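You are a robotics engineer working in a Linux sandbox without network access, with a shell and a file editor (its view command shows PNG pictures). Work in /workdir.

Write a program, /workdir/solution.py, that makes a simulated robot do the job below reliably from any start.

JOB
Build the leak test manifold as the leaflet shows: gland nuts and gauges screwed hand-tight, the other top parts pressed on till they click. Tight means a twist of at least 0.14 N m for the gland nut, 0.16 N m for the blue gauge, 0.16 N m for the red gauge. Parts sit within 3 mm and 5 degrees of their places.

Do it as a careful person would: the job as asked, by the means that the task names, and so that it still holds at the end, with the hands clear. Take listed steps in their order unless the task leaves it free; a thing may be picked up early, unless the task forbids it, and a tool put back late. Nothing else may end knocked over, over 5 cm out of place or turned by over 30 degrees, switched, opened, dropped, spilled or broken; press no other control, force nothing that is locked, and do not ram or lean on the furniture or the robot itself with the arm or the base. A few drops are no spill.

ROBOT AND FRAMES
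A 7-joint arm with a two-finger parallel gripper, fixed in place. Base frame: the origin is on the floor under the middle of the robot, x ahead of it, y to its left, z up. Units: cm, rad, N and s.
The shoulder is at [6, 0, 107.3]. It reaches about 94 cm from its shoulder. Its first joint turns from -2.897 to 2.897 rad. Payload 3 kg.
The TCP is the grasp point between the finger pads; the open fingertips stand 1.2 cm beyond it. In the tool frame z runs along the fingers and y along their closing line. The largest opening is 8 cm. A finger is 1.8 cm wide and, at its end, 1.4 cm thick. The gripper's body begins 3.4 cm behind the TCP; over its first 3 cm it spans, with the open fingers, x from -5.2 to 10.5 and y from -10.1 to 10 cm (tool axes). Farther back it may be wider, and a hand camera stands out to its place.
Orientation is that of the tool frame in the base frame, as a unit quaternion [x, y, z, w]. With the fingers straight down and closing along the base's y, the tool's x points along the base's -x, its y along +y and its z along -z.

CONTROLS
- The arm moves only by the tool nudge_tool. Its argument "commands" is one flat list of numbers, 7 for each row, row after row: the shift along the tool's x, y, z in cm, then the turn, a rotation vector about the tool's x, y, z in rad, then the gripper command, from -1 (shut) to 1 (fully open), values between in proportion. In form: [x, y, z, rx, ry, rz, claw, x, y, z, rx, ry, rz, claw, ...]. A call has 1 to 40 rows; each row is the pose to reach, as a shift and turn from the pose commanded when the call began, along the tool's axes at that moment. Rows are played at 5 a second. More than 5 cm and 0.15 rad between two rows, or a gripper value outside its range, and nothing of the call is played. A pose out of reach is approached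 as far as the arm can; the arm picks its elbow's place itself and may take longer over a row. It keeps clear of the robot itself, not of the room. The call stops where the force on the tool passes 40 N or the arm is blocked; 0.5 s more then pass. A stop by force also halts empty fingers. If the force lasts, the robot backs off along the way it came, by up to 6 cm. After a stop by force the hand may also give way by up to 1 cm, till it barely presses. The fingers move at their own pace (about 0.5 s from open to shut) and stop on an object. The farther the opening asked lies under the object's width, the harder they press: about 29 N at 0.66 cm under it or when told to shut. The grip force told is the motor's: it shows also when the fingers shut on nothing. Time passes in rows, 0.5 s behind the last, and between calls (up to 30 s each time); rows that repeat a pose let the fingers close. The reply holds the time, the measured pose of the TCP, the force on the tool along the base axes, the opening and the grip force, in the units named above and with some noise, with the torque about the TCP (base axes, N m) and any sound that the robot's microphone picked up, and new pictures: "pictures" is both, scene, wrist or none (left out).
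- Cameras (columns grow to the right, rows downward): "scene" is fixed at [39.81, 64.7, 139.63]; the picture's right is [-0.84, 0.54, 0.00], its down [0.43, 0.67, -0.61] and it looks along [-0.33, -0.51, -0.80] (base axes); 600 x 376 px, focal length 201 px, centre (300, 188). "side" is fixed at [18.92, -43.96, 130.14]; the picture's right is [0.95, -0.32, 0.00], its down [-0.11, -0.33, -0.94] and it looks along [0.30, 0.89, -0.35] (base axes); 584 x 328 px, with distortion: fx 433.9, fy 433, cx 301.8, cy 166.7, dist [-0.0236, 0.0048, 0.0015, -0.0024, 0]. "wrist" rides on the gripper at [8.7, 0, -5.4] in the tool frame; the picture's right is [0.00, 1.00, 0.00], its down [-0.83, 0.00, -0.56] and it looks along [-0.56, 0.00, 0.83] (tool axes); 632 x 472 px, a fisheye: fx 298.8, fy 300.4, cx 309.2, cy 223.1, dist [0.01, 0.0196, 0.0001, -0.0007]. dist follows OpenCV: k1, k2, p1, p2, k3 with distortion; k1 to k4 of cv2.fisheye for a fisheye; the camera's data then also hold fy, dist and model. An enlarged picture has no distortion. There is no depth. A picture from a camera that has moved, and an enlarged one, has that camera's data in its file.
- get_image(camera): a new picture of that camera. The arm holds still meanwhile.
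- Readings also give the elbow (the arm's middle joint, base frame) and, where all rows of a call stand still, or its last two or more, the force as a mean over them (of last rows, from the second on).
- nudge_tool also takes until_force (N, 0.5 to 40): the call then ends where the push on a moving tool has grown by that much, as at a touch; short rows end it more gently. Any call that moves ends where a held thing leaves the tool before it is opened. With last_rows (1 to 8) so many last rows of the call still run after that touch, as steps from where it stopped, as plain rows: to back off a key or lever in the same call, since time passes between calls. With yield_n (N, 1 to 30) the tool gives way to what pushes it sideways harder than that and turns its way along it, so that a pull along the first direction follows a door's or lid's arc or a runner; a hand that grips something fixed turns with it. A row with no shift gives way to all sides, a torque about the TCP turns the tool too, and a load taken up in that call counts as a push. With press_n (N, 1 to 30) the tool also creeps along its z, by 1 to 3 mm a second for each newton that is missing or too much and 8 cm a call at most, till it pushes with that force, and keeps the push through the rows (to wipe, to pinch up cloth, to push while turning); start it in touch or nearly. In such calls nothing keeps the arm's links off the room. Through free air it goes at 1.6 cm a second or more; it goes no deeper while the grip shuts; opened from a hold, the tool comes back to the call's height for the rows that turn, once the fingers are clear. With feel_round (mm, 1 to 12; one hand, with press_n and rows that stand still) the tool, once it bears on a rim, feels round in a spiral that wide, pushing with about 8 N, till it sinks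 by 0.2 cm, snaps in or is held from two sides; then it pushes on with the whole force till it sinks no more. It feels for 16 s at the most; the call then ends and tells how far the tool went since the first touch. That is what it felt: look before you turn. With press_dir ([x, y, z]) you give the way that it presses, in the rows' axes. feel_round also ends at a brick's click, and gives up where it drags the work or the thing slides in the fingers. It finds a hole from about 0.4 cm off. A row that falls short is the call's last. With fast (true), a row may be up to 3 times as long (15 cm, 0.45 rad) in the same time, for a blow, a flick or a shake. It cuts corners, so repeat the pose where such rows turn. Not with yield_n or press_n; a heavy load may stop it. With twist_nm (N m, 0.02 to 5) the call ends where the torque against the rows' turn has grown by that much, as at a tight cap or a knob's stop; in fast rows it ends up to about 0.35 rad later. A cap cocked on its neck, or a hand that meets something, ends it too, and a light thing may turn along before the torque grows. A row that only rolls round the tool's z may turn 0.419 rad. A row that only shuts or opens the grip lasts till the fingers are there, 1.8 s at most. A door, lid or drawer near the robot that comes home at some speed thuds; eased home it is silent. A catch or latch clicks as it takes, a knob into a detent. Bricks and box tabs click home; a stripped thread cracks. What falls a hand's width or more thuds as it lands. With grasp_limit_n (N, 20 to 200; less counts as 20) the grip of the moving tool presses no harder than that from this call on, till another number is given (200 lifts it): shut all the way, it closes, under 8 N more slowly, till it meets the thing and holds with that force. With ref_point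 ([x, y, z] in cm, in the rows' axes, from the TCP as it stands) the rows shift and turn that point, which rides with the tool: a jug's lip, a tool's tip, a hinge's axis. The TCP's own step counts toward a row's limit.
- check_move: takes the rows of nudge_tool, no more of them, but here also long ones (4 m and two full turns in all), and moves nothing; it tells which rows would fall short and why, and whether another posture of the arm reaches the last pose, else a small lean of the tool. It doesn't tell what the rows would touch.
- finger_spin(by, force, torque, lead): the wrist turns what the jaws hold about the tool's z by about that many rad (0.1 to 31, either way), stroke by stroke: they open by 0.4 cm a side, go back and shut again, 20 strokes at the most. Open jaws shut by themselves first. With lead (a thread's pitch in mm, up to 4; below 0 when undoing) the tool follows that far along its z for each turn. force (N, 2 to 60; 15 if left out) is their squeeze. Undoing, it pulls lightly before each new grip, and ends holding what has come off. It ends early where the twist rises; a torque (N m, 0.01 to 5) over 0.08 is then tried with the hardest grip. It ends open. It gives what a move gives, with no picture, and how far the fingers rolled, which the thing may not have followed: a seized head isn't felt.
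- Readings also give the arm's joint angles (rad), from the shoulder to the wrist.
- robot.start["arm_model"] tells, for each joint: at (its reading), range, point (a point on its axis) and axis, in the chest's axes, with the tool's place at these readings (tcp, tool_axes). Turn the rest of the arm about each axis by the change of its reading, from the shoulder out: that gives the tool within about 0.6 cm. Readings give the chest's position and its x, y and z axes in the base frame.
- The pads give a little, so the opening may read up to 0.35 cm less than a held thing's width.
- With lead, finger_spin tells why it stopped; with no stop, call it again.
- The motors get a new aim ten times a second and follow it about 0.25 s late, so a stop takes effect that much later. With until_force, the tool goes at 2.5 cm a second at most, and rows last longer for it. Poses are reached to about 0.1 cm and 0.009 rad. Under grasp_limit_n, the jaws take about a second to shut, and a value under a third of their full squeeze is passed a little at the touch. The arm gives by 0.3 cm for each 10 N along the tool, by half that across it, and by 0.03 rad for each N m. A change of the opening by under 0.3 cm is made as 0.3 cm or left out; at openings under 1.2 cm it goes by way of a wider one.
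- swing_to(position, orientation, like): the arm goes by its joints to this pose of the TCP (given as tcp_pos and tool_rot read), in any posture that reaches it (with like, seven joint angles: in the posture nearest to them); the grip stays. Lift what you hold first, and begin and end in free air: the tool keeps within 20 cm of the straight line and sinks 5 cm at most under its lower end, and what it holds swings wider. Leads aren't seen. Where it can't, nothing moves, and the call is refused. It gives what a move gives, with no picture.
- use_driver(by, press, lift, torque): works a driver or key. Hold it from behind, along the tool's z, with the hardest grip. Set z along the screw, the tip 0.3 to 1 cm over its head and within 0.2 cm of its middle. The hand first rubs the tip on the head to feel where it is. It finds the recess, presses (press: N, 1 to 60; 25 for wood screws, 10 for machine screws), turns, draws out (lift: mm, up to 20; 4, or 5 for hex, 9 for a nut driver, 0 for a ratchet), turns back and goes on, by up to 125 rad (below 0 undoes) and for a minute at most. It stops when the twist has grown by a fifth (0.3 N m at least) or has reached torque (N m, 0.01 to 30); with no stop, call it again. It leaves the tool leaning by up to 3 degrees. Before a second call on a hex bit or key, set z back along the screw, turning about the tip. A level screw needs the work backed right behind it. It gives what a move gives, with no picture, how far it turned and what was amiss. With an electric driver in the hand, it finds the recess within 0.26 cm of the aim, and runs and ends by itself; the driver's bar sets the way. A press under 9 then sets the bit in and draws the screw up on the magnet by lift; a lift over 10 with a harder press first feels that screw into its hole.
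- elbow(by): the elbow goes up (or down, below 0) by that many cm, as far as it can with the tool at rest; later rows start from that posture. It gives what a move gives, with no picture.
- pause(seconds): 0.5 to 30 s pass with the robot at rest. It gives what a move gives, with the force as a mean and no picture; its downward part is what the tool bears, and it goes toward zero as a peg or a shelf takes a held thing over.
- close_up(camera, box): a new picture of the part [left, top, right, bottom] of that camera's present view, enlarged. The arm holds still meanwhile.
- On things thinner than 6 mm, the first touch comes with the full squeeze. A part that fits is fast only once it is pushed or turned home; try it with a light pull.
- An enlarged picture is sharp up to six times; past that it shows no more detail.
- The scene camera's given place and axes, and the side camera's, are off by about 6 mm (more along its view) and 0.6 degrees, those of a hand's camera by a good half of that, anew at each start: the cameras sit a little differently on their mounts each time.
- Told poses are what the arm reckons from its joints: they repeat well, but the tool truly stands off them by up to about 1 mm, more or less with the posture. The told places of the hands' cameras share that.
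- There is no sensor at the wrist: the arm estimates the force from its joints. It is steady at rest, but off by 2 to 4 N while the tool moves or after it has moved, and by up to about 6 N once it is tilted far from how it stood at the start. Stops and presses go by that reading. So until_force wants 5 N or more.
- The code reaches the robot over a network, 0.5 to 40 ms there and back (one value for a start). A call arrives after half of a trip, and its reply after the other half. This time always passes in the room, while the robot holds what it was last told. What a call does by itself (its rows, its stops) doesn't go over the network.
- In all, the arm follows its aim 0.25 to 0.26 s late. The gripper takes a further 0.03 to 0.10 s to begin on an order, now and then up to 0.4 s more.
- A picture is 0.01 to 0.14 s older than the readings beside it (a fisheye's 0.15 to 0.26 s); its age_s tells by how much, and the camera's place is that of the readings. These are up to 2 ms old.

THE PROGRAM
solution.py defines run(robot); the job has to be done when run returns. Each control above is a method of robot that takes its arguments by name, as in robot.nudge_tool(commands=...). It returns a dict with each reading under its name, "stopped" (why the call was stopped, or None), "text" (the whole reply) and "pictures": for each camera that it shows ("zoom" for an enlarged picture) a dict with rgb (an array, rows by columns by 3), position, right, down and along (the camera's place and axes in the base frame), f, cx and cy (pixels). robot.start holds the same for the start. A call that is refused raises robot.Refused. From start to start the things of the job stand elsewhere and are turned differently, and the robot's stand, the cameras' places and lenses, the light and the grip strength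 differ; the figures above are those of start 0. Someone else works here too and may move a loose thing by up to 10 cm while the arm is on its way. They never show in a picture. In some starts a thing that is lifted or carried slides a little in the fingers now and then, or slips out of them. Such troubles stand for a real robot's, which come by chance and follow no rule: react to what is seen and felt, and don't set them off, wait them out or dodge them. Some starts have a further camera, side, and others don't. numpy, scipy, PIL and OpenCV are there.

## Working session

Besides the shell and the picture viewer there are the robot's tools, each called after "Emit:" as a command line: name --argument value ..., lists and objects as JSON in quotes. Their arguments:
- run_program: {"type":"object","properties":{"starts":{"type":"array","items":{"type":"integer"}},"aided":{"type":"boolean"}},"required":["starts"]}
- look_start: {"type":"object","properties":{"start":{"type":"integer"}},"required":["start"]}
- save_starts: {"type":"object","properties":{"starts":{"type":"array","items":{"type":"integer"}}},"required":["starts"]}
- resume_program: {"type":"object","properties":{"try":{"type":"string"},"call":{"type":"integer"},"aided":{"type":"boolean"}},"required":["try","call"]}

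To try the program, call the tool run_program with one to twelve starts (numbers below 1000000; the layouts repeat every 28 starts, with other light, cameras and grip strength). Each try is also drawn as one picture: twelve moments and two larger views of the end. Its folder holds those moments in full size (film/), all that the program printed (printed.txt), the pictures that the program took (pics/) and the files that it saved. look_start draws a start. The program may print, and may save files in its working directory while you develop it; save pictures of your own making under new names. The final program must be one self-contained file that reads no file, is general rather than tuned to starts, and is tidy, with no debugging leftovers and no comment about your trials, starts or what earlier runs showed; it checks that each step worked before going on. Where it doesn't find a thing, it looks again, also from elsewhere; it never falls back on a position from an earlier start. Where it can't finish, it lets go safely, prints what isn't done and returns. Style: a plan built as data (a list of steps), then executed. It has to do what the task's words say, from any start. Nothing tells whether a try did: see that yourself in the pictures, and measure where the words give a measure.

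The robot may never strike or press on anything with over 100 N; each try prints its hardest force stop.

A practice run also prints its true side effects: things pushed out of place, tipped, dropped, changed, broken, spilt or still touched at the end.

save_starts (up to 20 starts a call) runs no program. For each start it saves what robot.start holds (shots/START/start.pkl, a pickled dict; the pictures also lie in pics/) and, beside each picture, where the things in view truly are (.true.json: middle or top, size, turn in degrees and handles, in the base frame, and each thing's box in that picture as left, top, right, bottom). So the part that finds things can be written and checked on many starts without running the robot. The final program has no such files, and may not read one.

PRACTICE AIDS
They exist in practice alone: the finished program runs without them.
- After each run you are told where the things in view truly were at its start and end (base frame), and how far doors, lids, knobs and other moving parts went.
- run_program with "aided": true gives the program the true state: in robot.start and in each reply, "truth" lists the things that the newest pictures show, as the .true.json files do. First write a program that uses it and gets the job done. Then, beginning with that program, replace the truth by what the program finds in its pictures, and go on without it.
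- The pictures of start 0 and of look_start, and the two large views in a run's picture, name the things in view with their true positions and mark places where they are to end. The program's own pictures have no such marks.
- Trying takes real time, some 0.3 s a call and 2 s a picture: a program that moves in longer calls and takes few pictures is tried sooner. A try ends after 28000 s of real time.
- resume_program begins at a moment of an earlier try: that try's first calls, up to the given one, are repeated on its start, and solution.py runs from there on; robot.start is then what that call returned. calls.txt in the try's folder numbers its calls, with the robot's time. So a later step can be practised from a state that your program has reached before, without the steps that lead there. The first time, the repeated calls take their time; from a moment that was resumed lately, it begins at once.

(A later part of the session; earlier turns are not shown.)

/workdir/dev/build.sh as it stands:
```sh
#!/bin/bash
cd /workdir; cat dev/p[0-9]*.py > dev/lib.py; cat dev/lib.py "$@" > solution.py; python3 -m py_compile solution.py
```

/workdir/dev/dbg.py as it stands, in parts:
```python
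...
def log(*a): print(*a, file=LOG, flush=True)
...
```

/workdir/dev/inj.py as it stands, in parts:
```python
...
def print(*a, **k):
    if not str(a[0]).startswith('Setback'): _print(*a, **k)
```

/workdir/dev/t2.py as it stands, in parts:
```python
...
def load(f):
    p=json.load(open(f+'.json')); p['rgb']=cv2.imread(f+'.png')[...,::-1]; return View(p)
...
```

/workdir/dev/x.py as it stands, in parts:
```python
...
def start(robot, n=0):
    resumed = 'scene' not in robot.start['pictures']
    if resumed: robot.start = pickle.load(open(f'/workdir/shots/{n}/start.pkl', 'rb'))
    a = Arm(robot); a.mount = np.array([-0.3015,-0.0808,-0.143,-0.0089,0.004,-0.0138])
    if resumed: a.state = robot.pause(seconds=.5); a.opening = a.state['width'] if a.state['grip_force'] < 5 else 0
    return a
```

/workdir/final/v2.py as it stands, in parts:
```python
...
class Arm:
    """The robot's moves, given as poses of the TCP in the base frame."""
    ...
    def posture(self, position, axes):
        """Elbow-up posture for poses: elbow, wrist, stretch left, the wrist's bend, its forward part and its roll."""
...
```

```bash
cd /workdir && cat dev/p8_plan.py
```

```text
PAD = 0.25
# The turns about a part's axis at which the hand may take it: when it stands, and when it lies.
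SPINS = np.array([turn(UP * k * np.pi / 15) for k in range(30)])
ROLLS = np.array([turn(UP * np.radians(half + angle)) for half in (0, 180)
                  for angle in (-60, -45, -33, -23, -16, -10, -5, 0, 5, 10, 16, 23, 33, 45, 60)])
Grip = namedtuple("Grip", "met held width opening pitch cost")
Transfer = namedtuple("Transfer", "grip position axes goals cost")


@lru_cache
def grips(kind):
    """The ways to take a kind of part across its axis; pitch 0 is from the top.

    Each has the part in the tool frame, as the fingers meet it and as they hold it.
    """
    found = []
    for pitch in np.radians(np.arange(-180, 180, 5)):
        axes = hand_down(0.0, pitch)
        for low, high, radius in kind.waists:
            line = UP * (np.linspace(low, high, 40)[:, None] - kind.height / 2)
            for height in np.arange(high + 0.35, low - 0.4, -0.1 if high - low < 1.3 else -0.25):
                for aside in (0.0, 0.2, 0.4, 0.55, 0.7) if abs(np.sin(pitch)) > 0.3 else (0.0,):
                    tcp = np.array([aside * np.sign(pitch), 0.0, height - kind.height / 2]) - PAD * axes[:, 2]
                    depths = 0.9 - np.abs((line - tcp) @ axes - PAD * UP).max(1)
                    length = np.mean(depths > 0) * (high - low)
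                    held = Part(kind, np.zeros(3), np.eye(3)).in_tool(tcp, axes)
                    if length > 0.55 and depths.max() > 0.28 and (
                            radius > kind.radius - 0.1 or gap_to(held.solids, fingers(2 * radius + 0.3)).min() > 0.1):
                        off_middle = abs(height - 0.65 * kind.height)
                        cost = max(1.3 - length, 0) + max(0.7 - depths.max(), 0) + 0.1 * off_middle + 0.5 * abs(pitch)
                        found.append(Grip(held, held, 2 * radius, 2 * radius + PLAY, pitch, cost))
    return found


@lru_cache
def shifting_grips(kind):
    """The same and rougher ways, which serve to shift a part: off its middle, askew and end to end."""
    found = list(grips(kind))
    for grip in grips(kind):
        if abs(grip.pitch) < 0.01:
            found += [grip._replace(met=held, held=held, cost=grip.cost + 1.0)
                      for held in (grip.held.moved([aside, 0.0, 0.0]) for aside in (-0.3, 0.3))]
        elif abs(abs(grip.pitch) - np.pi / 2) < 0.3 and abs(grip.held.centre[0]) < 0.4:
            found += [grip._replace(met=grip.held.carried(np.zeros(3), turn(skew * UP)), cost=grip.cost + 2 * abs(skew),
                                    opening=min(grip.opening + 3.5 * abs(skew), 8.0))
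                      for skew in (-0.52, -0.26, 0.26, 0.52)]
        elif 0.9 < grip.pitch < 1.1 and kind is SPINDLE:
            found += [grip._replace(met=grip.held.carried(PAD * (UP - tip[:, 2]), tip), cost=grip.cost + 0.5)
                      for tip in (turn([0.0, -0.08, 0.0]), turn([0.0, -0.16, 0.0]))]
    for depth, aside, way, skew in product((0.25, 0.4, 0.55, 0.7), (-0.4, 0.0, 0.4), (-1, 1), 0.13 * np.arange(-2, 3)):
        held = Part(kind, [aside, 0.0, depth], turn([way * np.pi / 2, 0.0, 0.0]) @ turn(np.pi / 2 * UP))
        found.append(Grip(held.moved(0.0, skew * UP), held, kind.height, kind.height + PLAY + 2 * abs(skew), np.pi / 2,
                          1.8 + depth + abs(aside) + 3 * abs(skew)))
    return found


@lru_cache
def righting_grips(kind):
    """The same and ways that leave a squat part a little aslant, from where it falls on its foot."""
    slant = 0.45 * np.arctan2(kind.profile[kind.profile[:, 1] == 0, 0].max(), kind.height / 2)
    return shifting_grips(kind) + [
        grip._replace(held=grip.held.moved(0.0, [0.0, np.sign(grip.pitch) * slant, 0.0]), cost=grip.cost + 1.0)
        for grip in grips(kind) if slant > 0.25 and 0.55 < abs(grip.pitch) < 1.35]


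def with_drops(goals):
    """These goals, and less good ones over them from which the part falls the last bit."""
    return [Part(goal.kind, goal.centre + drop * UP, goal.axes, goal.quality - fine)
            for goal in goals for drop, fine in ((0.0, 0.0), (0.35, 2.0), (0.7, 3.0), (1.1, 4.0))]


class Planner:
    """Chooses poses and ways that the arm can take without touching anything."""

    def __init__(self, arm, bench):
        self.arm, self.bench, self.shunned = arm, bench, []

    def effort(self, positions, axes):
        """The arm's strain at these poses; those like one that it has failed to get to cost more."""
        return self.arm.strain(positions, axes) + sum(
            4.0 * (np.linalg.norm(positions - position, axis=1) < 8.0) * (turn_size(axes, turned) < 0.3)
            for position, turned in self.shunned)

    def tool_poses(self, holds, parts):
        """For each hold, the poses of the tool that put its part at these places, with any spin about its axis."""
        frames = np.concatenate([self.bench.manifold.axes @ SPINS if part.tilt < 0.1
                                 else axes_along(part.axes[:, 2]) @ ROLLS for part in parts])
        centres = np.repeat([part.centre for part in parts], len(SPINS), axis=0)
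        axes = frames @ np.array([held.axes.T for held in holds])[:, None]
        return centres - dot(axes, np.array([held.centre for held in holds])[:, None, None]), axes

    def stance(self, positions, axes, opening):
        """The cost of the hand's lean; infinite where it leans too far or comes down on the ground."""
        up, lean = axes[..., 2, :], np.arccos(np.clip(-axes[..., 2, 2], -1, 1))
        tips = TIP * up[..., 2] - 0.9 * np.abs(up[..., 0]) - (opening / 2 + 1.4) * np.abs(up[..., 1]) - 0.1
        body = (np.stack([up[..., 0], -np.abs(up[..., 1]), up[..., 2]], -1) @ HAND_CORNERS.T).min(-1) - 0.3
        ground = np.where(self.bench.mat.inside(positions) > -1.5, MAT, BENCH)
        return np.where((lean < 1.15) & (positions[..., 2] + np.minimum(tips, body) > ground), 0.6 * lean ** 2, np.inf)

    def room(self, positions, axes, solids):
        """How far the hand's body and the arm keep from these solids and the ground."""
        pose, z = self.arm.posture(positions, axes), axes[:, :, 2]
        solids = solids + self.bench.ground
        links = [(positions - back * z, radius) for back, radius in ((14, 5.0), (20, 6.0), (27, 7.0))]
        links += [(pose["wrist"] + share * (pose["elbow"] - pose["wrist"]), 7.0) for share in (0, 0.2, 0.4, 0.7, 1)]
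        gaps = gap_to(solids, np.array([centres for centres, _ in links]), 10.0).T - [radius for _, radius in links]
        return np.minimum(gaps.min(1), gap_to(solids, placed(HAND_BODY, positions, axes), 2.0).min(1))

    def clear_poses(self, positions, axes, openings, solids, costs):
        """Yields cost and index of the poses that are in reach and can be come down to, roughly the best first."""
        fit = np.flatnonzero(np.isfinite(costs))
        costs = costs[fit] + self.effort(positions[fit], axes[fit])
        order = np.argsort(costs)[:np.isfinite(costs).sum()]
        for first in range(0, len(order), 48):
            some, cost = fit[order[first:first + 48]], costs[order[first:first + 48]]
            widths = np.broadcast_to(openings, len(axes))[some]
            wide, shut = (placed(fingers(widths - less), positions[some], axes[some]) for less in (0.0, PLAY))
            gaps = gap_to(solids, np.stack([shut, wide, wide + 1.2 * UP]), 1.5).min((0, 2))
            some, cost = some[gaps > 0.08], (cost + 1.5 * (1 - gaps / 1.5) ** 4)[gaps > 0.08]
            if len(some):
                gaps = self.room(positions[some], axes[some], solids)
                cost = cost + (2.0 - gaps) ** 2 / 2 + 10 * np.maximum(0.35 - gaps, 0)
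                yield from sorted(zip(cost[gaps > 0.15], some[gaps > 0.15]))

    def placing(self, held, goals, opening, solids, like, slack=0.0):
        """Cost and pose of the tool that best puts the held part at one of the goals, turned much like these axes."""
        positions, axes = (values[0] for values in self.tool_poses([held], goals))
        costs = self.stance(positions + slack * UP, axes, opening) + 0.15 * turn_size(axes, like)
        costs -= np.repeat([goal.quality for goal in goals], len(SPINS))
        for cost, k in self.clear_poses(positions + slack * UP, axes, opening, solids, costs):
            return cost, positions[k], axes[k]
        return None

    def transfer(self, part, goals, options, but=None, tries=6):
        """The best of these grips that can take the part where it is and leave it at one of the goals."""
        solids, openings = self.bench.things(but or part), np.array([[grip.opening] for grip in options])
        positions, axes = self.tool_poses([grip.met for grip in options], [part])
        costs = self.stance(positions, axes, openings) + 3 * np.abs(axes[..., 2, 1])
        if part.kind is NUT:
            closing = axes[..., 1] @ part.axes
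            costs += 1.5 * np.abs(wrap(np.arctan2(closing[..., 1], closing[..., 0]), np.pi / 3))
        later = self.stance(*self.tool_poses([grip.held for grip in options], goals[:4]), openings)
        later = (later - np.repeat([goal.quality for goal in goals[:4]], len(SPINS))).min(1)
        costs += (later + [grip.cost for grip in options])[:, None]
        moves, tried = [], set()
        for cost, index in self.clear_poses(positions.reshape(-1, 3), axes.reshape(-1, 3, 3),
                                            np.repeat(openings, len(SPINS)), solids, costs.ravel()):
            k, spin = divmod(index, len(SPINS))
            if k not in tried:
                tried.add(k)
                place = self.placing(options[k].held, goals, options[k].width + PLAY, solids, axes[k, spin])
                if place:
                    moves.append(Transfer(options[k], positions[k, spin], axes[k, spin], goals,
                                          cost - later[k] + place[0]))
            if len(moves) == tries or len(tried) > 6 * tries:
                break
        return min(moves, key=lambda move: move.cost, default=None)

    def fitting(self, part, goal):
        """A transfer straight to the goal, with the part held from the top, or nearly so if the goal is far off."""
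        far = self.arm.posture(np.r_[goal.centre[:2], PLATE + 9], hand_down(0.0))["stretch"] < 0.6
        options = [grip for grip in grips(part.kind) if abs(grip.pitch) < (0.4 if far else 0.01)]
        return self.transfer(part, [goal], options)

    def regrasping(self, part):
        """A transfer that stands the part up at a free spot, or else leaves it where that is easier to do."""
        kind, spots = part.kind, self.free_spots(part)
        if not spots:
            return None
        standing, flips = self.standing(kind, spots), (0.0, np.pi) if kind is SEAT else (0.0,)
        moves = [self.transfer(part.moved(0.0, flip * part.axes[:, 0]), standing, righting_grips(kind), part)
                 for flip in flips]
        move = min(filter(None, moves), key=lambda move: move.cost, default=None)
        if move and move.cost < 5.0:
            return move
        if part.tilt > 1.0:
            turning = [grip for grip in righting_grips(kind) if 0.55 < abs(grip.pitch) < 1.35]
            onward = [(self.transfer(goal, standing, turning, part, 1), goal) for goal in self.resting(kind, spots)]
            lying = [Part(kind, goal.centre, goal.axes, -then.cost) for then, goal in onward
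                     if then and (move is None or then.cost < move.cost - 2.0)]
            move = lying and self.transfer(part, with_drops(lying), shifting_grips(kind)) or move
        if move is None and part.tilt > 0.3 and np.linalg.norm(spots[0][0] - part.centre) > 6.0:
            move = self.transfer(part, with_drops(self.resting(kind, spots, part.tilt)), shifting_grips(kind))
        return move

    def hemmed_in(self, part, goal, fitted):
        """Whether a part will be much harder to take once these others are fitted."""
        costs = []
        for more in (fitted, []):
            bench = copy(self.bench)
            bench.fitted = self.bench.fitted + more
            bench.loose = [other for other in bench.loose if all(other.kind is not gone.kind for gone in fitted)
                           or other is part]
            planner = Planner(self.arm, bench)
            move = planner.fitting(part, goal) or planner.regrasping(part)
            costs.append(move.cost if move else 20.0)
            if costs[0] < 5.0:
                return False
        return costs[0] > costs[1] + 0.5

    def free_spots(self, part, count=6):
        """Roomy places on the mat, well within the bench's edge, where a part can be taken from above; with costs."""
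        bench = self.bench
        grid = ground_grid(bench.mat.centre, 34.0, 1.0, MAT + 0.7).reshape(-1, 3)
        grid = grid[bench.mat.inside(grid) > part.kind.size + 1.0]
        room = gap_to(bench.things(but=part), grid, 9.0) - part.kind.radius
        walls, edge = gap_to([bench.block, bench.leaflet], grid + 3 * UP, 12.0), bench.top.inside(grid)
        strain = np.min([self.arm.strain(grid + 2 * UP, hand_down(yaw)) for yaw in (0, 2, 4)], 0)
        costs = np.maximum(5.0 - room, 0) ** 2 / 4 + (12.0 - walls) / 10 + np.maximum(14.0 - edge, 0) ** 2 / 30
        costs += 3 * strain + 0.01 * np.linalg.norm(grid - part.centre, axis=1)
        costs[(room < 1.5) | (edge < 4.5)] = np.inf
        spots = []
        while len(spots) < count and np.isfinite(costs.min()):
            spots.append((grid[costs.argmin()] - 0.7 * UP, costs.min()))
            costs[np.linalg.norm(grid - spots[-1][0], axis=1) < 6.0] = np.inf
        return spots

    @staticmethod
    def standing(kind, spots):
        """Goals with a part upright at these spots; their quality ranks them."""
        return with_drops([Part(kind, spot + UP * kind.height / 2, np.eye(3), -cost) for spot, cost in spots])

    @staticmethod
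    def resting(kind, spots, tilt=np.pi / 2):
        """Goals with a part lying at about this tilt at the best of these spots."""
        tilt = kind.tilts[np.abs(kind.tilts - tilt).argmin()]
        return [Part(kind, spot + UP * kind.rest_height(tilt), turn(yaw * UP) @ turn([0.0, tilt, 0.0]), -cost)
                for spot, cost in spots[:3] for yaw in np.arange(8) * np.pi / 4]

    def behind(self, part, way):
        """The best few poses from which the shut fingers can push a part this way."""
        skin, yaw = part.skin(), bearing(way)
        leans = [np.zeros(3)] + [lean * heading(k * np.pi / 6) for lean in (0.15, 0.3, 0.4, 0.55, 0.7, 0.85, 1.0)
                                 for k in range(12)]
        axes = np.array(3 * [turn(lean) @ hand_down(yaw + k * np.pi / 6) for lean in leans for k in range(12)])
        low, high = max(skin[:, 2].min(), MAT), skin[:, 2].max()
        levels = np.repeat(np.linspace(low + 0.2, low + 0.7 * (high - low), 3), len(axes) // 3)
        tips = placed(fingers(0.0), np.zeros((len(axes), 3)), axes)
        lifts = levels - tips[..., 2].min(1)
        backs = (tips @ way).max(1, where=tips[..., 2] + lifts[:, None] < high + 0.5, initial=0.0)
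        starts = part.centre - way * (backs + ((part.centre - skin) @ way).max() + 0.4)[:, None]
        starts[:, 2] = lifts
        costs = self.stance(starts, axes, 0.0) + 2 * (levels - low)
        clear = self.clear_poses(starts, axes, 0.0, self.bench.things(), costs)
        return [(starts[k], axes[k]) for _, k in islice(clear, 20)]

    def shoving(self, part):
        """Where the shut fingers start, how they are turned and how they go to push a part to a better place."""
        bench, firm, skin = self.bench, self.bench.firm(), part.skin()
        spots = np.array([spot for spot, _ in self.free_spots(part)] or [bench.at(0, -12)])

        def badness(shift):
            place = part.centre + shift
            return (0.3 * np.linalg.norm(spots - place, axis=1).min() - gap_to(bench.things(part), place, 6.0)
                    + max(np.linalg.norm(place - self.arm.shoulder) - 80.0, 0.0) + 0.1 * np.linalg.norm(shift))

        starts = lru_cache(lambda k: self.behind(part, heading(k * np.pi / 12)))
        pushes = [(k, length * heading(k * np.pi / 12)) for length in (3.0, 5.0, 8.0) for k in range(24)]
        for k, shift in sorted(pushes, key=lambda push: badness(push[1])):
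            steps = np.linspace(0.1, 1.0, 10)[:, None] * shift
            snag = min(gap_to(firm, skin).min(), 0.0) - gap_to(firm, skin + steps[:, None]).min()
            for start, axes in starts(k) if snag < 0.15 and bench.top.inside(part.centre + shift) > 5.0 else []:
                way = start + steps, np.tile(axes, (len(steps), 1, 1))
                if (gap_to(firm, placed(fingers(0.0), *way)).min() > 0.1 and self.room(*way, firm).min() > 0.15
                        and np.isfinite(self.arm.strain(*way)).all()):
                    return start, axes, shift
        return None

    def route(self, start, goal, load):
        """The poses to go through from start to goal: up, across and down, as low as is clear for the load's points."""
        solids = self.bench.things()
        if np.hypot(*(goal[0] - start[0])[:2]) > 3.0:
            solids.append(self.bench.box(0, 0, (200, 200), PLATE))
        lowest = min(start[0][2], goal[0][2])
        for height in lowest + np.r_[np.arange(0.0, 12.0, 0.75), 13.0, 15.0, 18.0, 22.0, 28.0]:
            first, last = ((np.r_[p[:2], max(p[2], height)], r) for p, r in (start, goal))
            positions, axes = (np.array(values) for values in zip(*self.arm.path(first, last, 1.0)))
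            pose = self.arm.posture(positions, axes)
            if (pose["stretch"].min() > 0.3 and pose["span"].min() > 20
                    and pose["bend"].max() < 2.4 and pose["forward"].min() > -0.3
                    and gap_to(solids + self.bench.ground, placed(load, positions, axes), 1.5).min() > 1.2
                    and self.room(positions, axes, solids).min() > 1.2):
                return [first, last, goal]
        return None

    def hubs(self):
        """Easy poses high over the mat, to pass through where there is no direct way."""
        places = [self.bench.at(u, -12, height) for height in (BENCH + 18, BENCH + 28) for u in (0, -15, 15)]
        return [(place, hand_down(bearing(place - self.arm.shoulder) + 0.8)) for place in places]

    def vantage(self, points, distances, slant, yaws=np.arange(24) * np.pi / 12, but=None, shun=()):
        """The best pose for the hand's camera to see these points, from about this far off the vertical."""
        arm, middle, solids = self.arm, points.mean(0), self.bench.things()
        ways = [(0.0, 0.0)] + [(tilt, k * np.pi / 4) for tilt in (0.15, 0.3, 0.45, 0.6) for k in range(8)]
        eyes = np.array([middle + far * (np.cos(tilt) * UP + np.sin(tilt) * heading(side))
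                         for far in distances for tilt, side in ways])
        costs = np.array([abs(far - distances[0]) / 8 + 4 * abs(tilt - slant) for far in distances for tilt, _ in ways])
        if but is not None:
            targets = but.skin()[::4]
            rays = targets + np.linspace(0, 0.6, 25)[:, None, None, None] * (eyes[:, None] - targets)
            costs += 12 * (gap_to(self.bench.things(but), rays, 0.5).min(0) < 0.3).mean(1)
        for eye in shun:
            costs += 3 * (angle_between(eyes - middle, eye - middle) < 0.4)
        turns = np.array([hand_down(yaw, lean) for yaw in yaws for lean in (-0.2, 0.0, 0.2, 0.4, 0.6)])
        positions = (eyes[:, None] - turns @ arm.camera_at).reshape(-1, 3)
        axes = np.tile(turns, (len(eyes), 1, 1))
        seen = ((points - eyes[:, None])[:, None] @ (turns @ arm.camera_axes)).reshape(len(axes), -1, 3)
        across, down = (np.arctan2(seen[..., k], seen[..., 2]) for k in (0, 1))
        outside = np.max([np.abs(across) - 0.85, down - 0.17, -0.62 - down, 0 * down], (0, 2))
        costs = np.repeat(costs, len(turns)) + 15 * outside + 0.3 * np.abs(across.mean(1))
        costs += self.effort(positions, axes) + 0.3 * turn_size(axes, arm.axes) + 0.5 * np.abs(axes[:, 2, 0])
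        order = np.argsort(costs)[:np.isfinite(costs).sum()]
        for first in range(0, len(order), 100):
            some = order[first:first + 100]
            tips = gap_to(solids + self.bench.ground, placed(fingers(8.0)[::3], positions[some], axes[some])).min(1)
            clear = some[np.minimum(tips, self.room(positions[some], axes[some], solids)) > 1.9]
            if len(clear):
                return positions[clear[0]], axes[clear[0]]
        return None
```

Emit:
save_starts --starts '[4041]'

```text
shots/4041: start.pkl, pics/000_scene.true.json, pics/000_wrist.true.json, pics/000_side.true.json
```

```bash
cd /workdir && cat > dev/e10.py <<'EOF'


def _play(self, poses, **o):
    r = _p0(self, poses, **o)
    log('   play', len(poses), 'to', poses[-1][0], 'z', poses[-1][1][:, 2], 'x', poses[-1][1][:, 0], {k: np.round(v, 2) for k, v in self.posture(*poses[-1]).items()})
    log('      at', self.position, np.array(self.state['joint angles']), self.state['elbow'], self.state['text'][:600].replace('\n', ' | '))
    return r
_p0 = Arm.play; Arm.play = _play
ATTEMPTS = 1
EOF
dev/build.sh dev/dbg.py dev/e10.py; python3 - <<'EOF'
import pickle,glob,numpy as np
for s in ['9','1017','1045','4041','3005','3033']:
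    try: d=pickle.load(open(f'/workdir/shots/{s}/start.pkl','rb'))
    except Exception as e: print(s,e); continue
    print(s,d['tcp_pos'],d['tool_rot'],d['joint angles'],d['elbow'])
print(d['arm_model'])
EOF
```

```text
9 [10.18, 49.63, 110.75] [0.0, 1.0, 0.0, 0.0] [1.25, -0.18, 0.225, 2.173, 0.044, 1.143, 1.452] [4.98, 2.71, 139.8]
1017 [36.36, 40.97, 115.22] [-0.002, 1.0, 0.001, 0.001] [0.922, -0.162, 0.01, 2.044, 0.002, 1.257, 0.929] [7.81, 2.51, 139.79]
1045 [9.73, 36.25, 115.79] [0.0, 1.0, 0.0, 0.0] [1.318, -0.625, 0.12, 2.435, 0.073, 1.328, 1.398] [2.11, -11.21, 137.71]
4041 [-15.91, 37.8, 121.15] [-0.001, 1.0, 0.0, -0.001] [0.621, -0.967, 0.935, 2.053, 0.738, 1.742, 1.428] [-16.8, -8.11, 129.3]
3005 [31.56, 31.28, 115.21] [0.0, 1.0, 0.0, -0.001] [0.855, -0.489, 0.024, 2.351, 0.012, 1.279, 0.874] [0.89, -5.61, 139.1]
3033 [26.37, 30.62, 120.71] [0.0, 1.0, -0.001, -0.001] [1.004, -0.604, -0.016, 2.299, -0.009, 1.449, 0.993] [0.1, -9.5, 138.0]
{'at': [1.00374, -0.60301, -0.01501, 2.2986, -0.00803, 1.44775, 0.99309], 'range': [[-2.86234, 2.86234], [-1.72788, 1.72788], [-2.86234, 2.86234], [0.10472, 3.03687], [-2.86234, 2.86234], [-0.57596, 3.12414], [-3.64774, 2.07694]], 'point': [[6.0, 0.0, 0.0], [6.0, 0.0, 0.0], [-3.63, -15.12, 26.03], [0.13, -9.45, 30.7], [21.57, 23.27, 34.11], [21.57, 23.27, 34.11], [26.37, 30.63, 23.4]], 'axis': [[0.0, 0.0, 1.0], [-0.8435, 0.5371, 0.0], [-0.3046, -0.4784, 0.8236], [-0.8368, 0.5475, 0.0085], [0.5423, 0.8309, -0.1244], [-0.8374, 0.5466, 0.0005], [-0.0014, -0.0012, -1.0]], 'slides': [False, False, False, False, False, False, False], 'tcp': [26.35, 30.62, 13.4], 'tool_axes': [[-1.0, 0.0006, 0.0014], [0.0006, 1.0, -0.0012], [-0.0014, -0.0012, -1.0]]}
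```

Emit:
run_program --starts '[4041]'

```text
start 4041: the program ran to its end; ended at 13 s after 13 calls; force stops 0; side effects: none; picture: runs/049_start4041/film.png
truly, at the start (base frame, cm): valve seat middle [8.0, 50.1, 84.8], turned 81.0 degrees; valve spindle middle [-2.5, 62.5, 85.9], turned -25.0 degrees; valve seat middle [0.2, 53.4, 84.8], turned -29.0 degrees; valve spindle middle [25.3, 31.8, 85.9], turned -76.0 degrees; valve seat middle [16.6, 48.2, 84.8], turned -44.0 degrees; valve spindle middle [19.6, 51.8, 85.9], turned 88.0 degrees; gauze strainer middle [-8.0, 63.4, 85.3], turned 13.0 degrees; gland nut middle [4.0, 66.7, 84.9], turned -75.0 degrees; gland nut middle [21.5, 73.0, 84.9], turned 72.0 degrees; gland nut middle [-3.7, 75.9, 84.9], turned 130.0 degrees; sight ring middle [-4.4, 68.0, 84.9], turned -41.0 degrees; safety vent middle [26.3, 70.0, 84.9], turned 160.0 degrees; blue gauge middle [34.9, 55.6, 86.4], turned -52.0 degrees; red gauge middle [44.5, 44.5, 86.6], turned 46.0 degrees; blue coupler middle [3.6, 75.3, 85.4], turned 66.0 degrees; red coupler middle [3.6, 58.6, 85.5], turned -79.0 degrees
truly, at the end (base frame, cm): valve seat middle [8.0, 50.1, 84.8], turned 81.0 degrees; valve spindle middle [-2.5, 62.5, 85.9], turned -25.0 degrees; valve seat middle [0.2, 53.4, 84.8], turned -29.0 degrees; valve spindle middle [25.3, 31.8, 85.9], turned -76.0 degrees; valve seat middle [16.6, 48.2, 84.8], turned -44.0 degrees; valve spindle middle [19.6, 51.8, 85.9], turned 88.0 degrees; gauze strainer middle [-8.0, 63.4, 85.3], turned 13.0 degrees; gland nut middle [4.0, 66.7, 84.9], turned -75.0 degrees; gland nut middle [21.5, 73.0, 84.9], turned 72.0 degrees; gland nut middle [-3.7, 75.9,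 84.9], turned 130.0 degrees; sight ring middle [-4.4, 68.0, 84.9], turned -41.0 degrees; safety vent middle [26.3, 70.0, 84.9], turned 160.0 degrees; blue gauge middle [34.9, 55.6, 86.4], turned -52.0 degrees; red gauge middle [44.5, 44.5, 86.6], turned 46.0 degrees; blue coupler middle [3.6, 75.3, 85.4], turned 66.0 degrees; red coupler middle [3.6, 58.6, 85.5], turned -79.0 degrees
Setback: it found no way there; nothing moved
Not done, as there were too many setbacks: valve seat, valve seat, valve seat, valve spindle, valve spindle, valve spindle, gland nut, gland nut, gland nut, gauze strainer, safety vent, sight ring, blue gauge, red gauge, blue coupler, red coupler, blue handwheel, yellow handwheel, red handwheel
```

```bash
cd /workdir && cut -c1-900 runs/049_start4041/log.txt; python3 - <<'EOF'
import pickle,glob,numpy as np
rows=[]
for f in glob.glob('/workdir/shots/*/start.pkl'):
    d=pickle.load(open(f,'rb')); s=int(f.split('/')[-2])
    p=np.array(d['tcp_pos']); q=d['joint angles']
    rows.append((abs(q[0]-np.arctan2(p[1],p[0]-6)),s,s%28,d['tcp_pos'],q,d['elbow']))
rows.sort(reverse=True)
print(len(rows))
for r in rows[:14]: print(round(r[0],2),*r[1:])
P=np.array([r[3] for r in rows]); print(P.min(0),P.max(0)); print(np.hypot(P[:,0]-6,P[:,1]).min())
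EOF
```

```text
     #1 nudge [-7.96, 46.38, 119.5] F [0.6, -0.1, 0.0] w 8.0  {'out of reach, ': "row 5 (row 5: the arm would meet the robot's body; short by 2.8 cm and 0.07 rad)"}
   play 14 to [ 18.49  57.39 115.79] z [-0.28  0.28 -0.92] x [-0.65  0.65  0.39] {'elbow': array([  8.21,   6.94, 139.14]), 'wrist': array([ 19.99,  44.02, 133.82]), 'stretch': np.float64(18.67), 'span': np.float64(53.26), 'bend': np.float64(1.07), 'forward': np.float64(0.91), 'roll': np.float64(1.88)}
      at [ -7.96  46.38 119.5 ] [-0.11 -1.49  0.85  1.98  1.3   2.15  1.21] [-24.2, 9.52, 115.4] clock: 3.2 | tcp_pos: [-7.96, 46.38, 119.5] | tool_rot: [0.121, 0.991, 0.039, -0.051] | ft_force: [0.6, -0.1, 0.0] | ft_torque: [-0.26, -0.32, 0.11] | width: 8.0 | grip_force: 0.1 | joint angles: [-0.106, -1.485, 0.855, 1.984, 1.297, 2.152, 1.211] | elbow: [-24.2, 9.52, 115.4] | out of reach, approached as far as the arm can: row 5 (row 5: the arm would meet the robot's body; short by 2.8 cm and 0.07 rad) | joints allow a turn about the tool's z of: [0.175, 0.0] | chest position: [0.01, 0.01, 107.3] | chest axes: [[1.0, -0.0001, 0.0], [0.0001, 1.0, 0.0], [0.0, 0.0, 1.0]]
     #2 nudge [-7.98, 46.36, 119.5] F [0.3, -0.1, 0.2] w 8.0  {'out of reach, ': "row 1 (row 1: the arm would meet the robot's body; short by 3.0 cm and 0.07 rad)"}
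   play 10 to [ 18.49  57.39 115.79] z [-0.28  0.28 -0.92] x [-0.65  0.65  0.39] {'elbow': array([  8.21,   6.94, 139.14]), 'wrist': array([ 19.99,  44.02, 133.82]), 'stretch': np.float64(18.67), 'span': np.float64(53.26), 'bend': np.float64(1.07), 'forward': np.float64(0.91), 'roll': np.float64(1.88)}
      at [ -7.98  46.36 119.5 ] [-0.11 -1.49  0.85  1.99  1.29  2.15  1.21] [-24.2, 9.52, 115.4] clock: 4.0 | tcp_pos: [-7.98, 46.36, 119.5] | tool_rot: [0.121, 0.991, 0.038, -0.05] | ft_force: [0.3, -0.1, 0.2] | ft_torque: [-0.26, -0.34, 0.11] | width: 8.0 | grip_force: 0.0 | joint angles: [-0.106, -1.485, 0.855, 1.986, 1.295, 2.152, 1.211] | elbow: [-24.2, 9.52, 115.4] | out of reach, approached as far as the arm can: row 1 (row 1: the arm would meet the robot's body; short by 3.0 cm and 0.07 rad) | joints allow a turn about the tool's z of: [0.175, 0.0] | chest position: [0.01, -0.0, 107.3] | chest axes: [[1.0, 0.0, 0.0], [0.0, 1.0, 0.0], [0.0, 0.0, 1.0]]
     #3 nudge [-7.98, 46.36, 119.5] F [0.7, 0.0, 0.3] w 8.0  {'out of reach, ': "row 1 (row 1: the arm would meet the robot's body; short by 3.0 cm and 0.07 rad)"}
   play 10 to [ 18.49  57.39 115.79] z [-0.28  0.28 -0.92] x [-0.65  0.65  0.39] {'elbow': array([  8.21,   6.94, 139.14]), 'wrist': array([ 19.99,  44.02, 133.82]), 'stretch': np.float64(18.67), 'span': np.float64(53.26), 'bend': np.float64(1.07), 'forward': np.float64(0.91), 'roll': np.float64(1.88)}
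      at [ -7.98  46.36 119.5 ] [-0.11 -1.49  0.85  1.99  1.29  2.15  1.21] [-24.2, 9.52, 115.4] clock: 4.7 | tcp_pos: [-7.98, 46.36, 119.5] | tool_rot: [0.121, 0.991, 0.038, -0.05] | ft_force: [0.7, 0.0, 0.3] | ft_torque: [-0.27, -0.3, 0.11] | width: 8.0 | grip_force: 0.0 | joint angles: [-0.106, -1.485, 0.855, 1.986, 1.295, 2.152, 1.211] | elbow: [-24.2, 9.52, 115.4] | out of reach, approached as far as the arm can: row 1 (row 1: the arm would meet the robot's body; short by 3.0 cm and 0.07 rad) | joints allow a turn about the tool's z of: [0.175, 0.0] | chest position: [0.01, -0.0, 107.3] | chest axes: [[1.0, 0.0, 0.0], [0.0, 1.0, 0.0], [0.0, 0.0, 1.0]]
  !! the arm fell short
  no vantage
match 0.53 [0.9 0.2 0. ]
match 0.30 [-2.2 -3.4 -1.2]
     #7 nudge [-8.6, 48.37, 119.65] F [0.2, 0.2, 1.3] w 8.0  {'out of reach, ': "row 9 (row 9: the arm would meet the robot's body; short by 0.3 cm and 0.122 rad)"}
   play 28 to [-10.17  53.61 120.  ] z [-0.  0. -1.] x [ 0.89 -0.46 -0.  ] {'elbow': array([  3.71,   7.62, 138.98]), 'wrist': array([ -7.63,  45.19, 140.69]), 'stretch': np.float64(14.12), 'span': np.float64(57.82), 'bend': np.float64(1.4), 'forward': np.float64(0.99), 'roll': np.float64(-0.8)}
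      at [ -8.6   48.37 119.65] [-0.1  -1.4   0.92  1.9   1.25  2.09  0.46] [-23.5, 9.58, 117.71] clock: 9.1 | tcp_pos: [-8.6, 48.37, 119.65] | tool_rot: [-0.276, 0.96, 0.039, -0.023] | ft_force: [0.2, 0.2, 1.3] | ft_torque: [-0.1, -0.2, 0.02] | width: 8.0 | grip_force: 0.1 | joint angles: [-0.099, -1.398, 0.922, 1.899, 1.25, 2.089, 0.459] | elbow: [-23.5, 9.58, 117.71] | out of reach, approached as far as the arm can: row 9 (row 9: the arm would meet the robot's body; short by 0.3 cm and 0.122 rad) | joints allow a turn about the tool's z of: [0.175, 0.0] | chest position: [0.01, -0.0, 107.3] | chest axes: [[1.0, 0.0, 0.0], [0.0, 1.0, 0.0], [0.0, 0.0, 1.0]]
     #8 nudge [-8.59, 48.37, 119.65] F [0.2, 0.3, 1.5] w 8.0  {'out of reach, ': "row 1 (row 1: the arm would meet the robot's body; short by 0.3 cm and 0.105 rad)"}
   play 22 to [-10.17  53.61 120.  ] z [-0.  0. -1.] x [ 0.89 -0.46 -0.  ] {'elbow': array([  3.71,   7.62, 138.98]), 'wrist': array([ -7.63,  45.19, 140.69]), 'stretch': np.float64(14.12), 'span': np.float64(57.82), 'bend': np.float64(1.4), 'forward': np.float64(0.99), 'roll': np.float64(-0.8)}
      at [ -8.59  48.37 119.65] [-0.1  -1.4   0.92  1.9   1.25  2.09  0.46] [-23.5, 9.6, 117.6] clock: 9.8 | tcp_pos: [-8.59, 48.37, 119.65] | tool_rot: [-0.275, 0.96, 0.039, -0.023] | ft_force: [0.2, 0.3, 1.5] | ft_torque: [-0.11, -0.2, 0.02] | width: 8.0 | grip_force: 0.2 | joint angles: [-0.099, -1.398, 0.922, 1.899, 1.25, 2.089, 0.461] | elbow: [-23.5, 9.6, 117.6] | out of reach, approached as far as the arm can: row 1 (row 1: the arm would meet the robot's body; short by 0.3 cm and 0.105 rad) | joints allow a turn about the tool's z of: [0.175, 0.0] | chest position: [0.01, -0.0, 107.3] | chest axes: [[1.0, 0.0, 0.0], [0.0, 1.0, 0.0], [0.0, 0.0, 1.0]]
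     #9 nudge [-8.59, 48.37, 119.65] F [0.4, 0.2, 1.5] w 8.0  {'out of reach, ': "row 1 (row 1: the arm would meet the robot's body; short by 0.3 cm and 0.105 rad)"}
   play 22 to [-10.17  53.61 120.  ] z [-0.  0. -1.] x [ 0.89 -0.46 -0.  ] {'elbow': array([  3.71,   7.62, 138.98]), 'wrist': array([ -7.63,  45.19, 140.69]), 'stretch': np.float64(14.12), 'span': np.float64(57.82), 'bend': np.float64(1.4), 'forward': np.float64(0.99), 'roll': np.float64(-0.8)}
      at [ -8.59  48.37 119.65] [-0.1  -1.4   0.92  1.9   1.25  2.09  0.46] [-23.5, 9.6, 117.6] clock: 10.5 | tcp_pos: [-8.59, 48.37, 119.65] | tool_rot: [-0.275, 0.96, 0.039, -0.023] | ft_force: [0.4, 0.2, 1.5] | ft_torque: [-0.1, -0.19, 0.03] | width: 8.0 | grip_force: 0.1 | joint angles: [-0.099, -1.398, 0.922, 1.899, 1.25, 2.089, 0.461] | elbow: [-23.5, 9.6, 117.6] | out of reach, approached as far as the arm can: row 1 (row 1: the arm would meet the robot's body; short by 0.3 cm and 0.105 rad) | joints allow a turn about the tool's z of: [0.175, 0.0] | chest position: [0.01, -0.0, 107.3] | chest axes: [[1.0, 0.0, 0.0], [0.0, 1.0, 0.0], [0.0, 0.0, 1.0]]
  !! the arm fell short
  unwind from [ -8.59  48.37 119.65] [-0.1  -1.4   0.92  1.9   1.25  2.09  0.46] to [-10.17  53.61 120.  ]
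REFUSED swing_to it found no way there; nothing moved
  !!!! there were too many setbacks
     #10 nudge [-8.59, 48.37, 119.65] F [0.3, 0.5, 1.3] w 8.0  {'out of reach, ': "row 1 (row 1: the arm would meet the robot's body; short by 2.0 cm and 0.0 rad)"}
   play 6 to [ -8.59  48.37 129.65] z [-0.07  0.06 -1.  ] x [-0.85 -0.53  0.02] {'elbow': array([  5.45,   1.99, 139.9 ]), 'wrist': array([ -4.87,  38.63, 149.58]), 'stretch': np.float64(13.64), 'span': np.float64(58.29), 'bend': np.float64(1.53), 'forward': np.float64(1.01), 'roll': np.float64(1.29)}
      at [ -8.59  48.37 119.65] [-0.1  -1.4   0.92  1.9   1.25  2.09  0.46] [-23.5, 9.6, 117.6] clock: 11.3 | tcp_pos: [-8.59, 48.37, 119.65] | tool_rot: [-0.275, 0.96, 0.039, -0.023] | ft_force: [0.3, 0.5, 1.3] | ft_torque: [-0.13, -0.19, 0.02] | width: 8.0 | grip_force: 0.0 | joint angles: [-0.099, -1.398, 0.922, 1.899, 1.25, 2.089, 0.461] | elbow: [-23.5, 9.6, 117.6] | out of reach, approached as far as the arm can: row 1 (row 1: the arm would meet the robot's body; short by 2.0 cm and 0.0 rad) | joints allow a turn about the tool's z of: [0.175, 0.0] | chest position: [0.01, -0.0, 107.3] | chest axes: [[1.0, 0.0, 0.0], [0.0, 1.0, 0.0], [0.0, 0.0, 1.0]]
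     #11 nudge [-8.59, 48.37, 119.65] F [0.2, 0.2, 1.2] w 8.0  {'out of reach, ': "row 1 (row 1: the arm would meet the robot's body; short by 2.0 cm and 0.0 rad)"}
   play 6 to [ -8.59  48.37 129.65] z [-0.07  0.06 -1.  ] x [-0.85 -0.53  0.02] {'elbow': array([  5.45,   1.99, 139.9 ]), 'wrist': array([ -4.87,  38.63, 149.58]), 'stretch': np.float64(13.64), 'span': np.float64(58.29), 'bend': np.float64(1.53), 'forward': np.float64(1.01), 'roll': np.float64(1.29)}
      at [ -8.59  48.37 119.65] [-0.1  -1.4   0.92  1.9   1.25  2.09  0.46] [-23.5, 9.6, 117.6] clock: 12.1 | tcp_pos: [-8.59, 48.37, 119.65] | tool_rot: [-0.275, 0.96, 0.039, -0.023] | ft_force: [0.2, 0.2, 1.2] | ft_torque: [-0.1, -0.19, 0.01] | width: 8.0 | grip_force: 0.1 | joint angles: [-0.099, -1.398, 0.922, 1.899, 1.25, 2.089, 0.461] | elbow: [-23.5, 9.6, 117.6] | out of reach, approached as far as the arm can: row 1 (row 1: the arm would meet the robot's body; short by 2.0 cm and 0.0 rad) | joints allow a turn about the tool's z of: [0.175, 0.0] | chest position: [0.01, -0.0, 107.3] | chest axes: [[1.0, 0.0, 0.0], [0.0, 1.0, 0.0], [0.0, 0.0, 1.0]]
     #12 nudge [-8.59, 48.37, 119.65] F [0.0, 0.3, 1.3] w 8.0  {'out of reach, ': "row 1 (row 1: the arm would meet the robot's body; short by 2.0 cm and 0.0 rad)"}
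   play 6 to [ -8.59  48.37 129.65] z [-0.07  0.06 -1.  ] x [-0.85 -0.53  0.02] {'elbow': array([  5.45,   1.99, 139.9 ]), 'wrist': array([ -4.87,  38.63, 149.58]), 'stretch': np.float64(13.64), 'span': np.float64(58.29), 'bend': np.float64(1.53), 'forward': np.float64(1.01), 'roll': np.float64(1.29)}
      at [ -8.59  48.37 119.65] [-0.1  -1.4   0.92  1.9   1.25  2.09  0.46] [-23.5, 9.6, 117.6] clock: 12.8 | tcp_pos: [-8.59, 48.37, 119.65] | tool_rot: [-0.275, 0.96, 0.039, -0.023] | ft_force: [0.0, 0.3, 1.3] | ft_torque: [-0.11, -0.22, 0.02] | width: 8.0 | grip_force: 0.0 | joint angles: [-0.099, -1.398, 0.922, 1.899, 1.25, 2.089, 0.461] | elbow: [-23.5, 9.6, 117.6] | out of reach, approached as far as the arm can: row 1 (row 1: the arm would meet the robot's body; short by 2.0 cm and 0.0 rad) | joints allow a turn about the tool's z of: [0.175, 0.0] | chest position: [0.01, -0.0, 107.3] | chest axes: [[1.0, 0.0, 0.0], [0.0, 1.0, 0.0], [0.0, 0.0, 1.0]]
end real 11
189
1.48 4041 9 [-15.91, 37.8, 121.15] [0.621, -0.967, 0.935, 2.053, 0.738, 1.742, 1.428] [-16.8, -8.11, 129.3]
1.02 31 3 [-2.78, 48.41, 119.35] [0.728, -0.372, 0.874, 1.99, 0.284, 1.405, 1.513] [-3.1, 0.39, 138.71]
1.02 3061 9 [-7.64, 47.91, 111.45] [0.833, -0.312, 0.93, 2.152, 0.269, 1.194, 1.637] [-2.29, 0.71, 138.91]
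0.96 3092 12 [30.72, -37.54, 112.61] [-0.03, -0.518, -0.826, 2.267, -0.391, 1.267, -0.661] [-5.0, -5.69, 137.51]
0.93 3021 25 [-1.48, 48.42, 116.09] [0.798, -0.344, 0.817, 2.079, 0.258, 1.311, 1.515] [-2.0, 0.4, 139.01]
0.88 3051 27 [-8.33, 47.12, 119.53] [0.983, -0.319, 0.766, 1.988, 0.223, 1.391, 1.682] [-1.11, -0.4, 139.21]
0.81 3071 19 [2.92, 47.8, 119.74] [0.824, -0.353, 0.691, 2.025, 0.225, 1.398, 1.445] [-1.21, -0.11, 139.2]
0.8 3090 10 [-0.32, 50.07, 118.49] [0.899, -0.248, 0.716, 1.979, 0.166, 1.354, 1.564] [0.69, 2.02, 139.5]
0.78 3031 7 [-6.38, 45.84, 118.88] [1.054, -0.361, 0.668, 2.059, 0.225, 1.375, 1.646] [-0.98, -1.9, 139.07]
0.71 3049 25 [2.34, 42.7, 118.04] [0.948, -0.51, 0.576, 2.208, 0.274, 1.382, 1.412] [-3.1, -5.0, 138.31]
0.7 25 25 [-3.34, 42.68, 111.23] [1.087, -0.457, 0.62, 2.34, 0.279, 1.197, 1.553] [-1.89, -4.81, 138.6]
0.58 1015 7 [-2.5, 38.22, 113.15] [1.206, -0.6, 0.49, 2.423, 0.283, 1.274, 1.536] [-1.78, -9.69, 137.5]
0.52 1063 27 [-11.23, 44.62, 112.54] [1.421, -0.278, 0.475, 2.197, 0.136, 1.196, 1.831] [2.01, -1.02, 139.7]
0.48 3009 13 [5.67, 51.18, 110.65] [1.096, -0.148, 0.459, 2.129, 0.072, 1.147, 1.522] [3.89, 4.0, 139.58]
[-15.91 -51.48 110.19] [ 54.72  53.18 121.15]
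31.713271669759965
```

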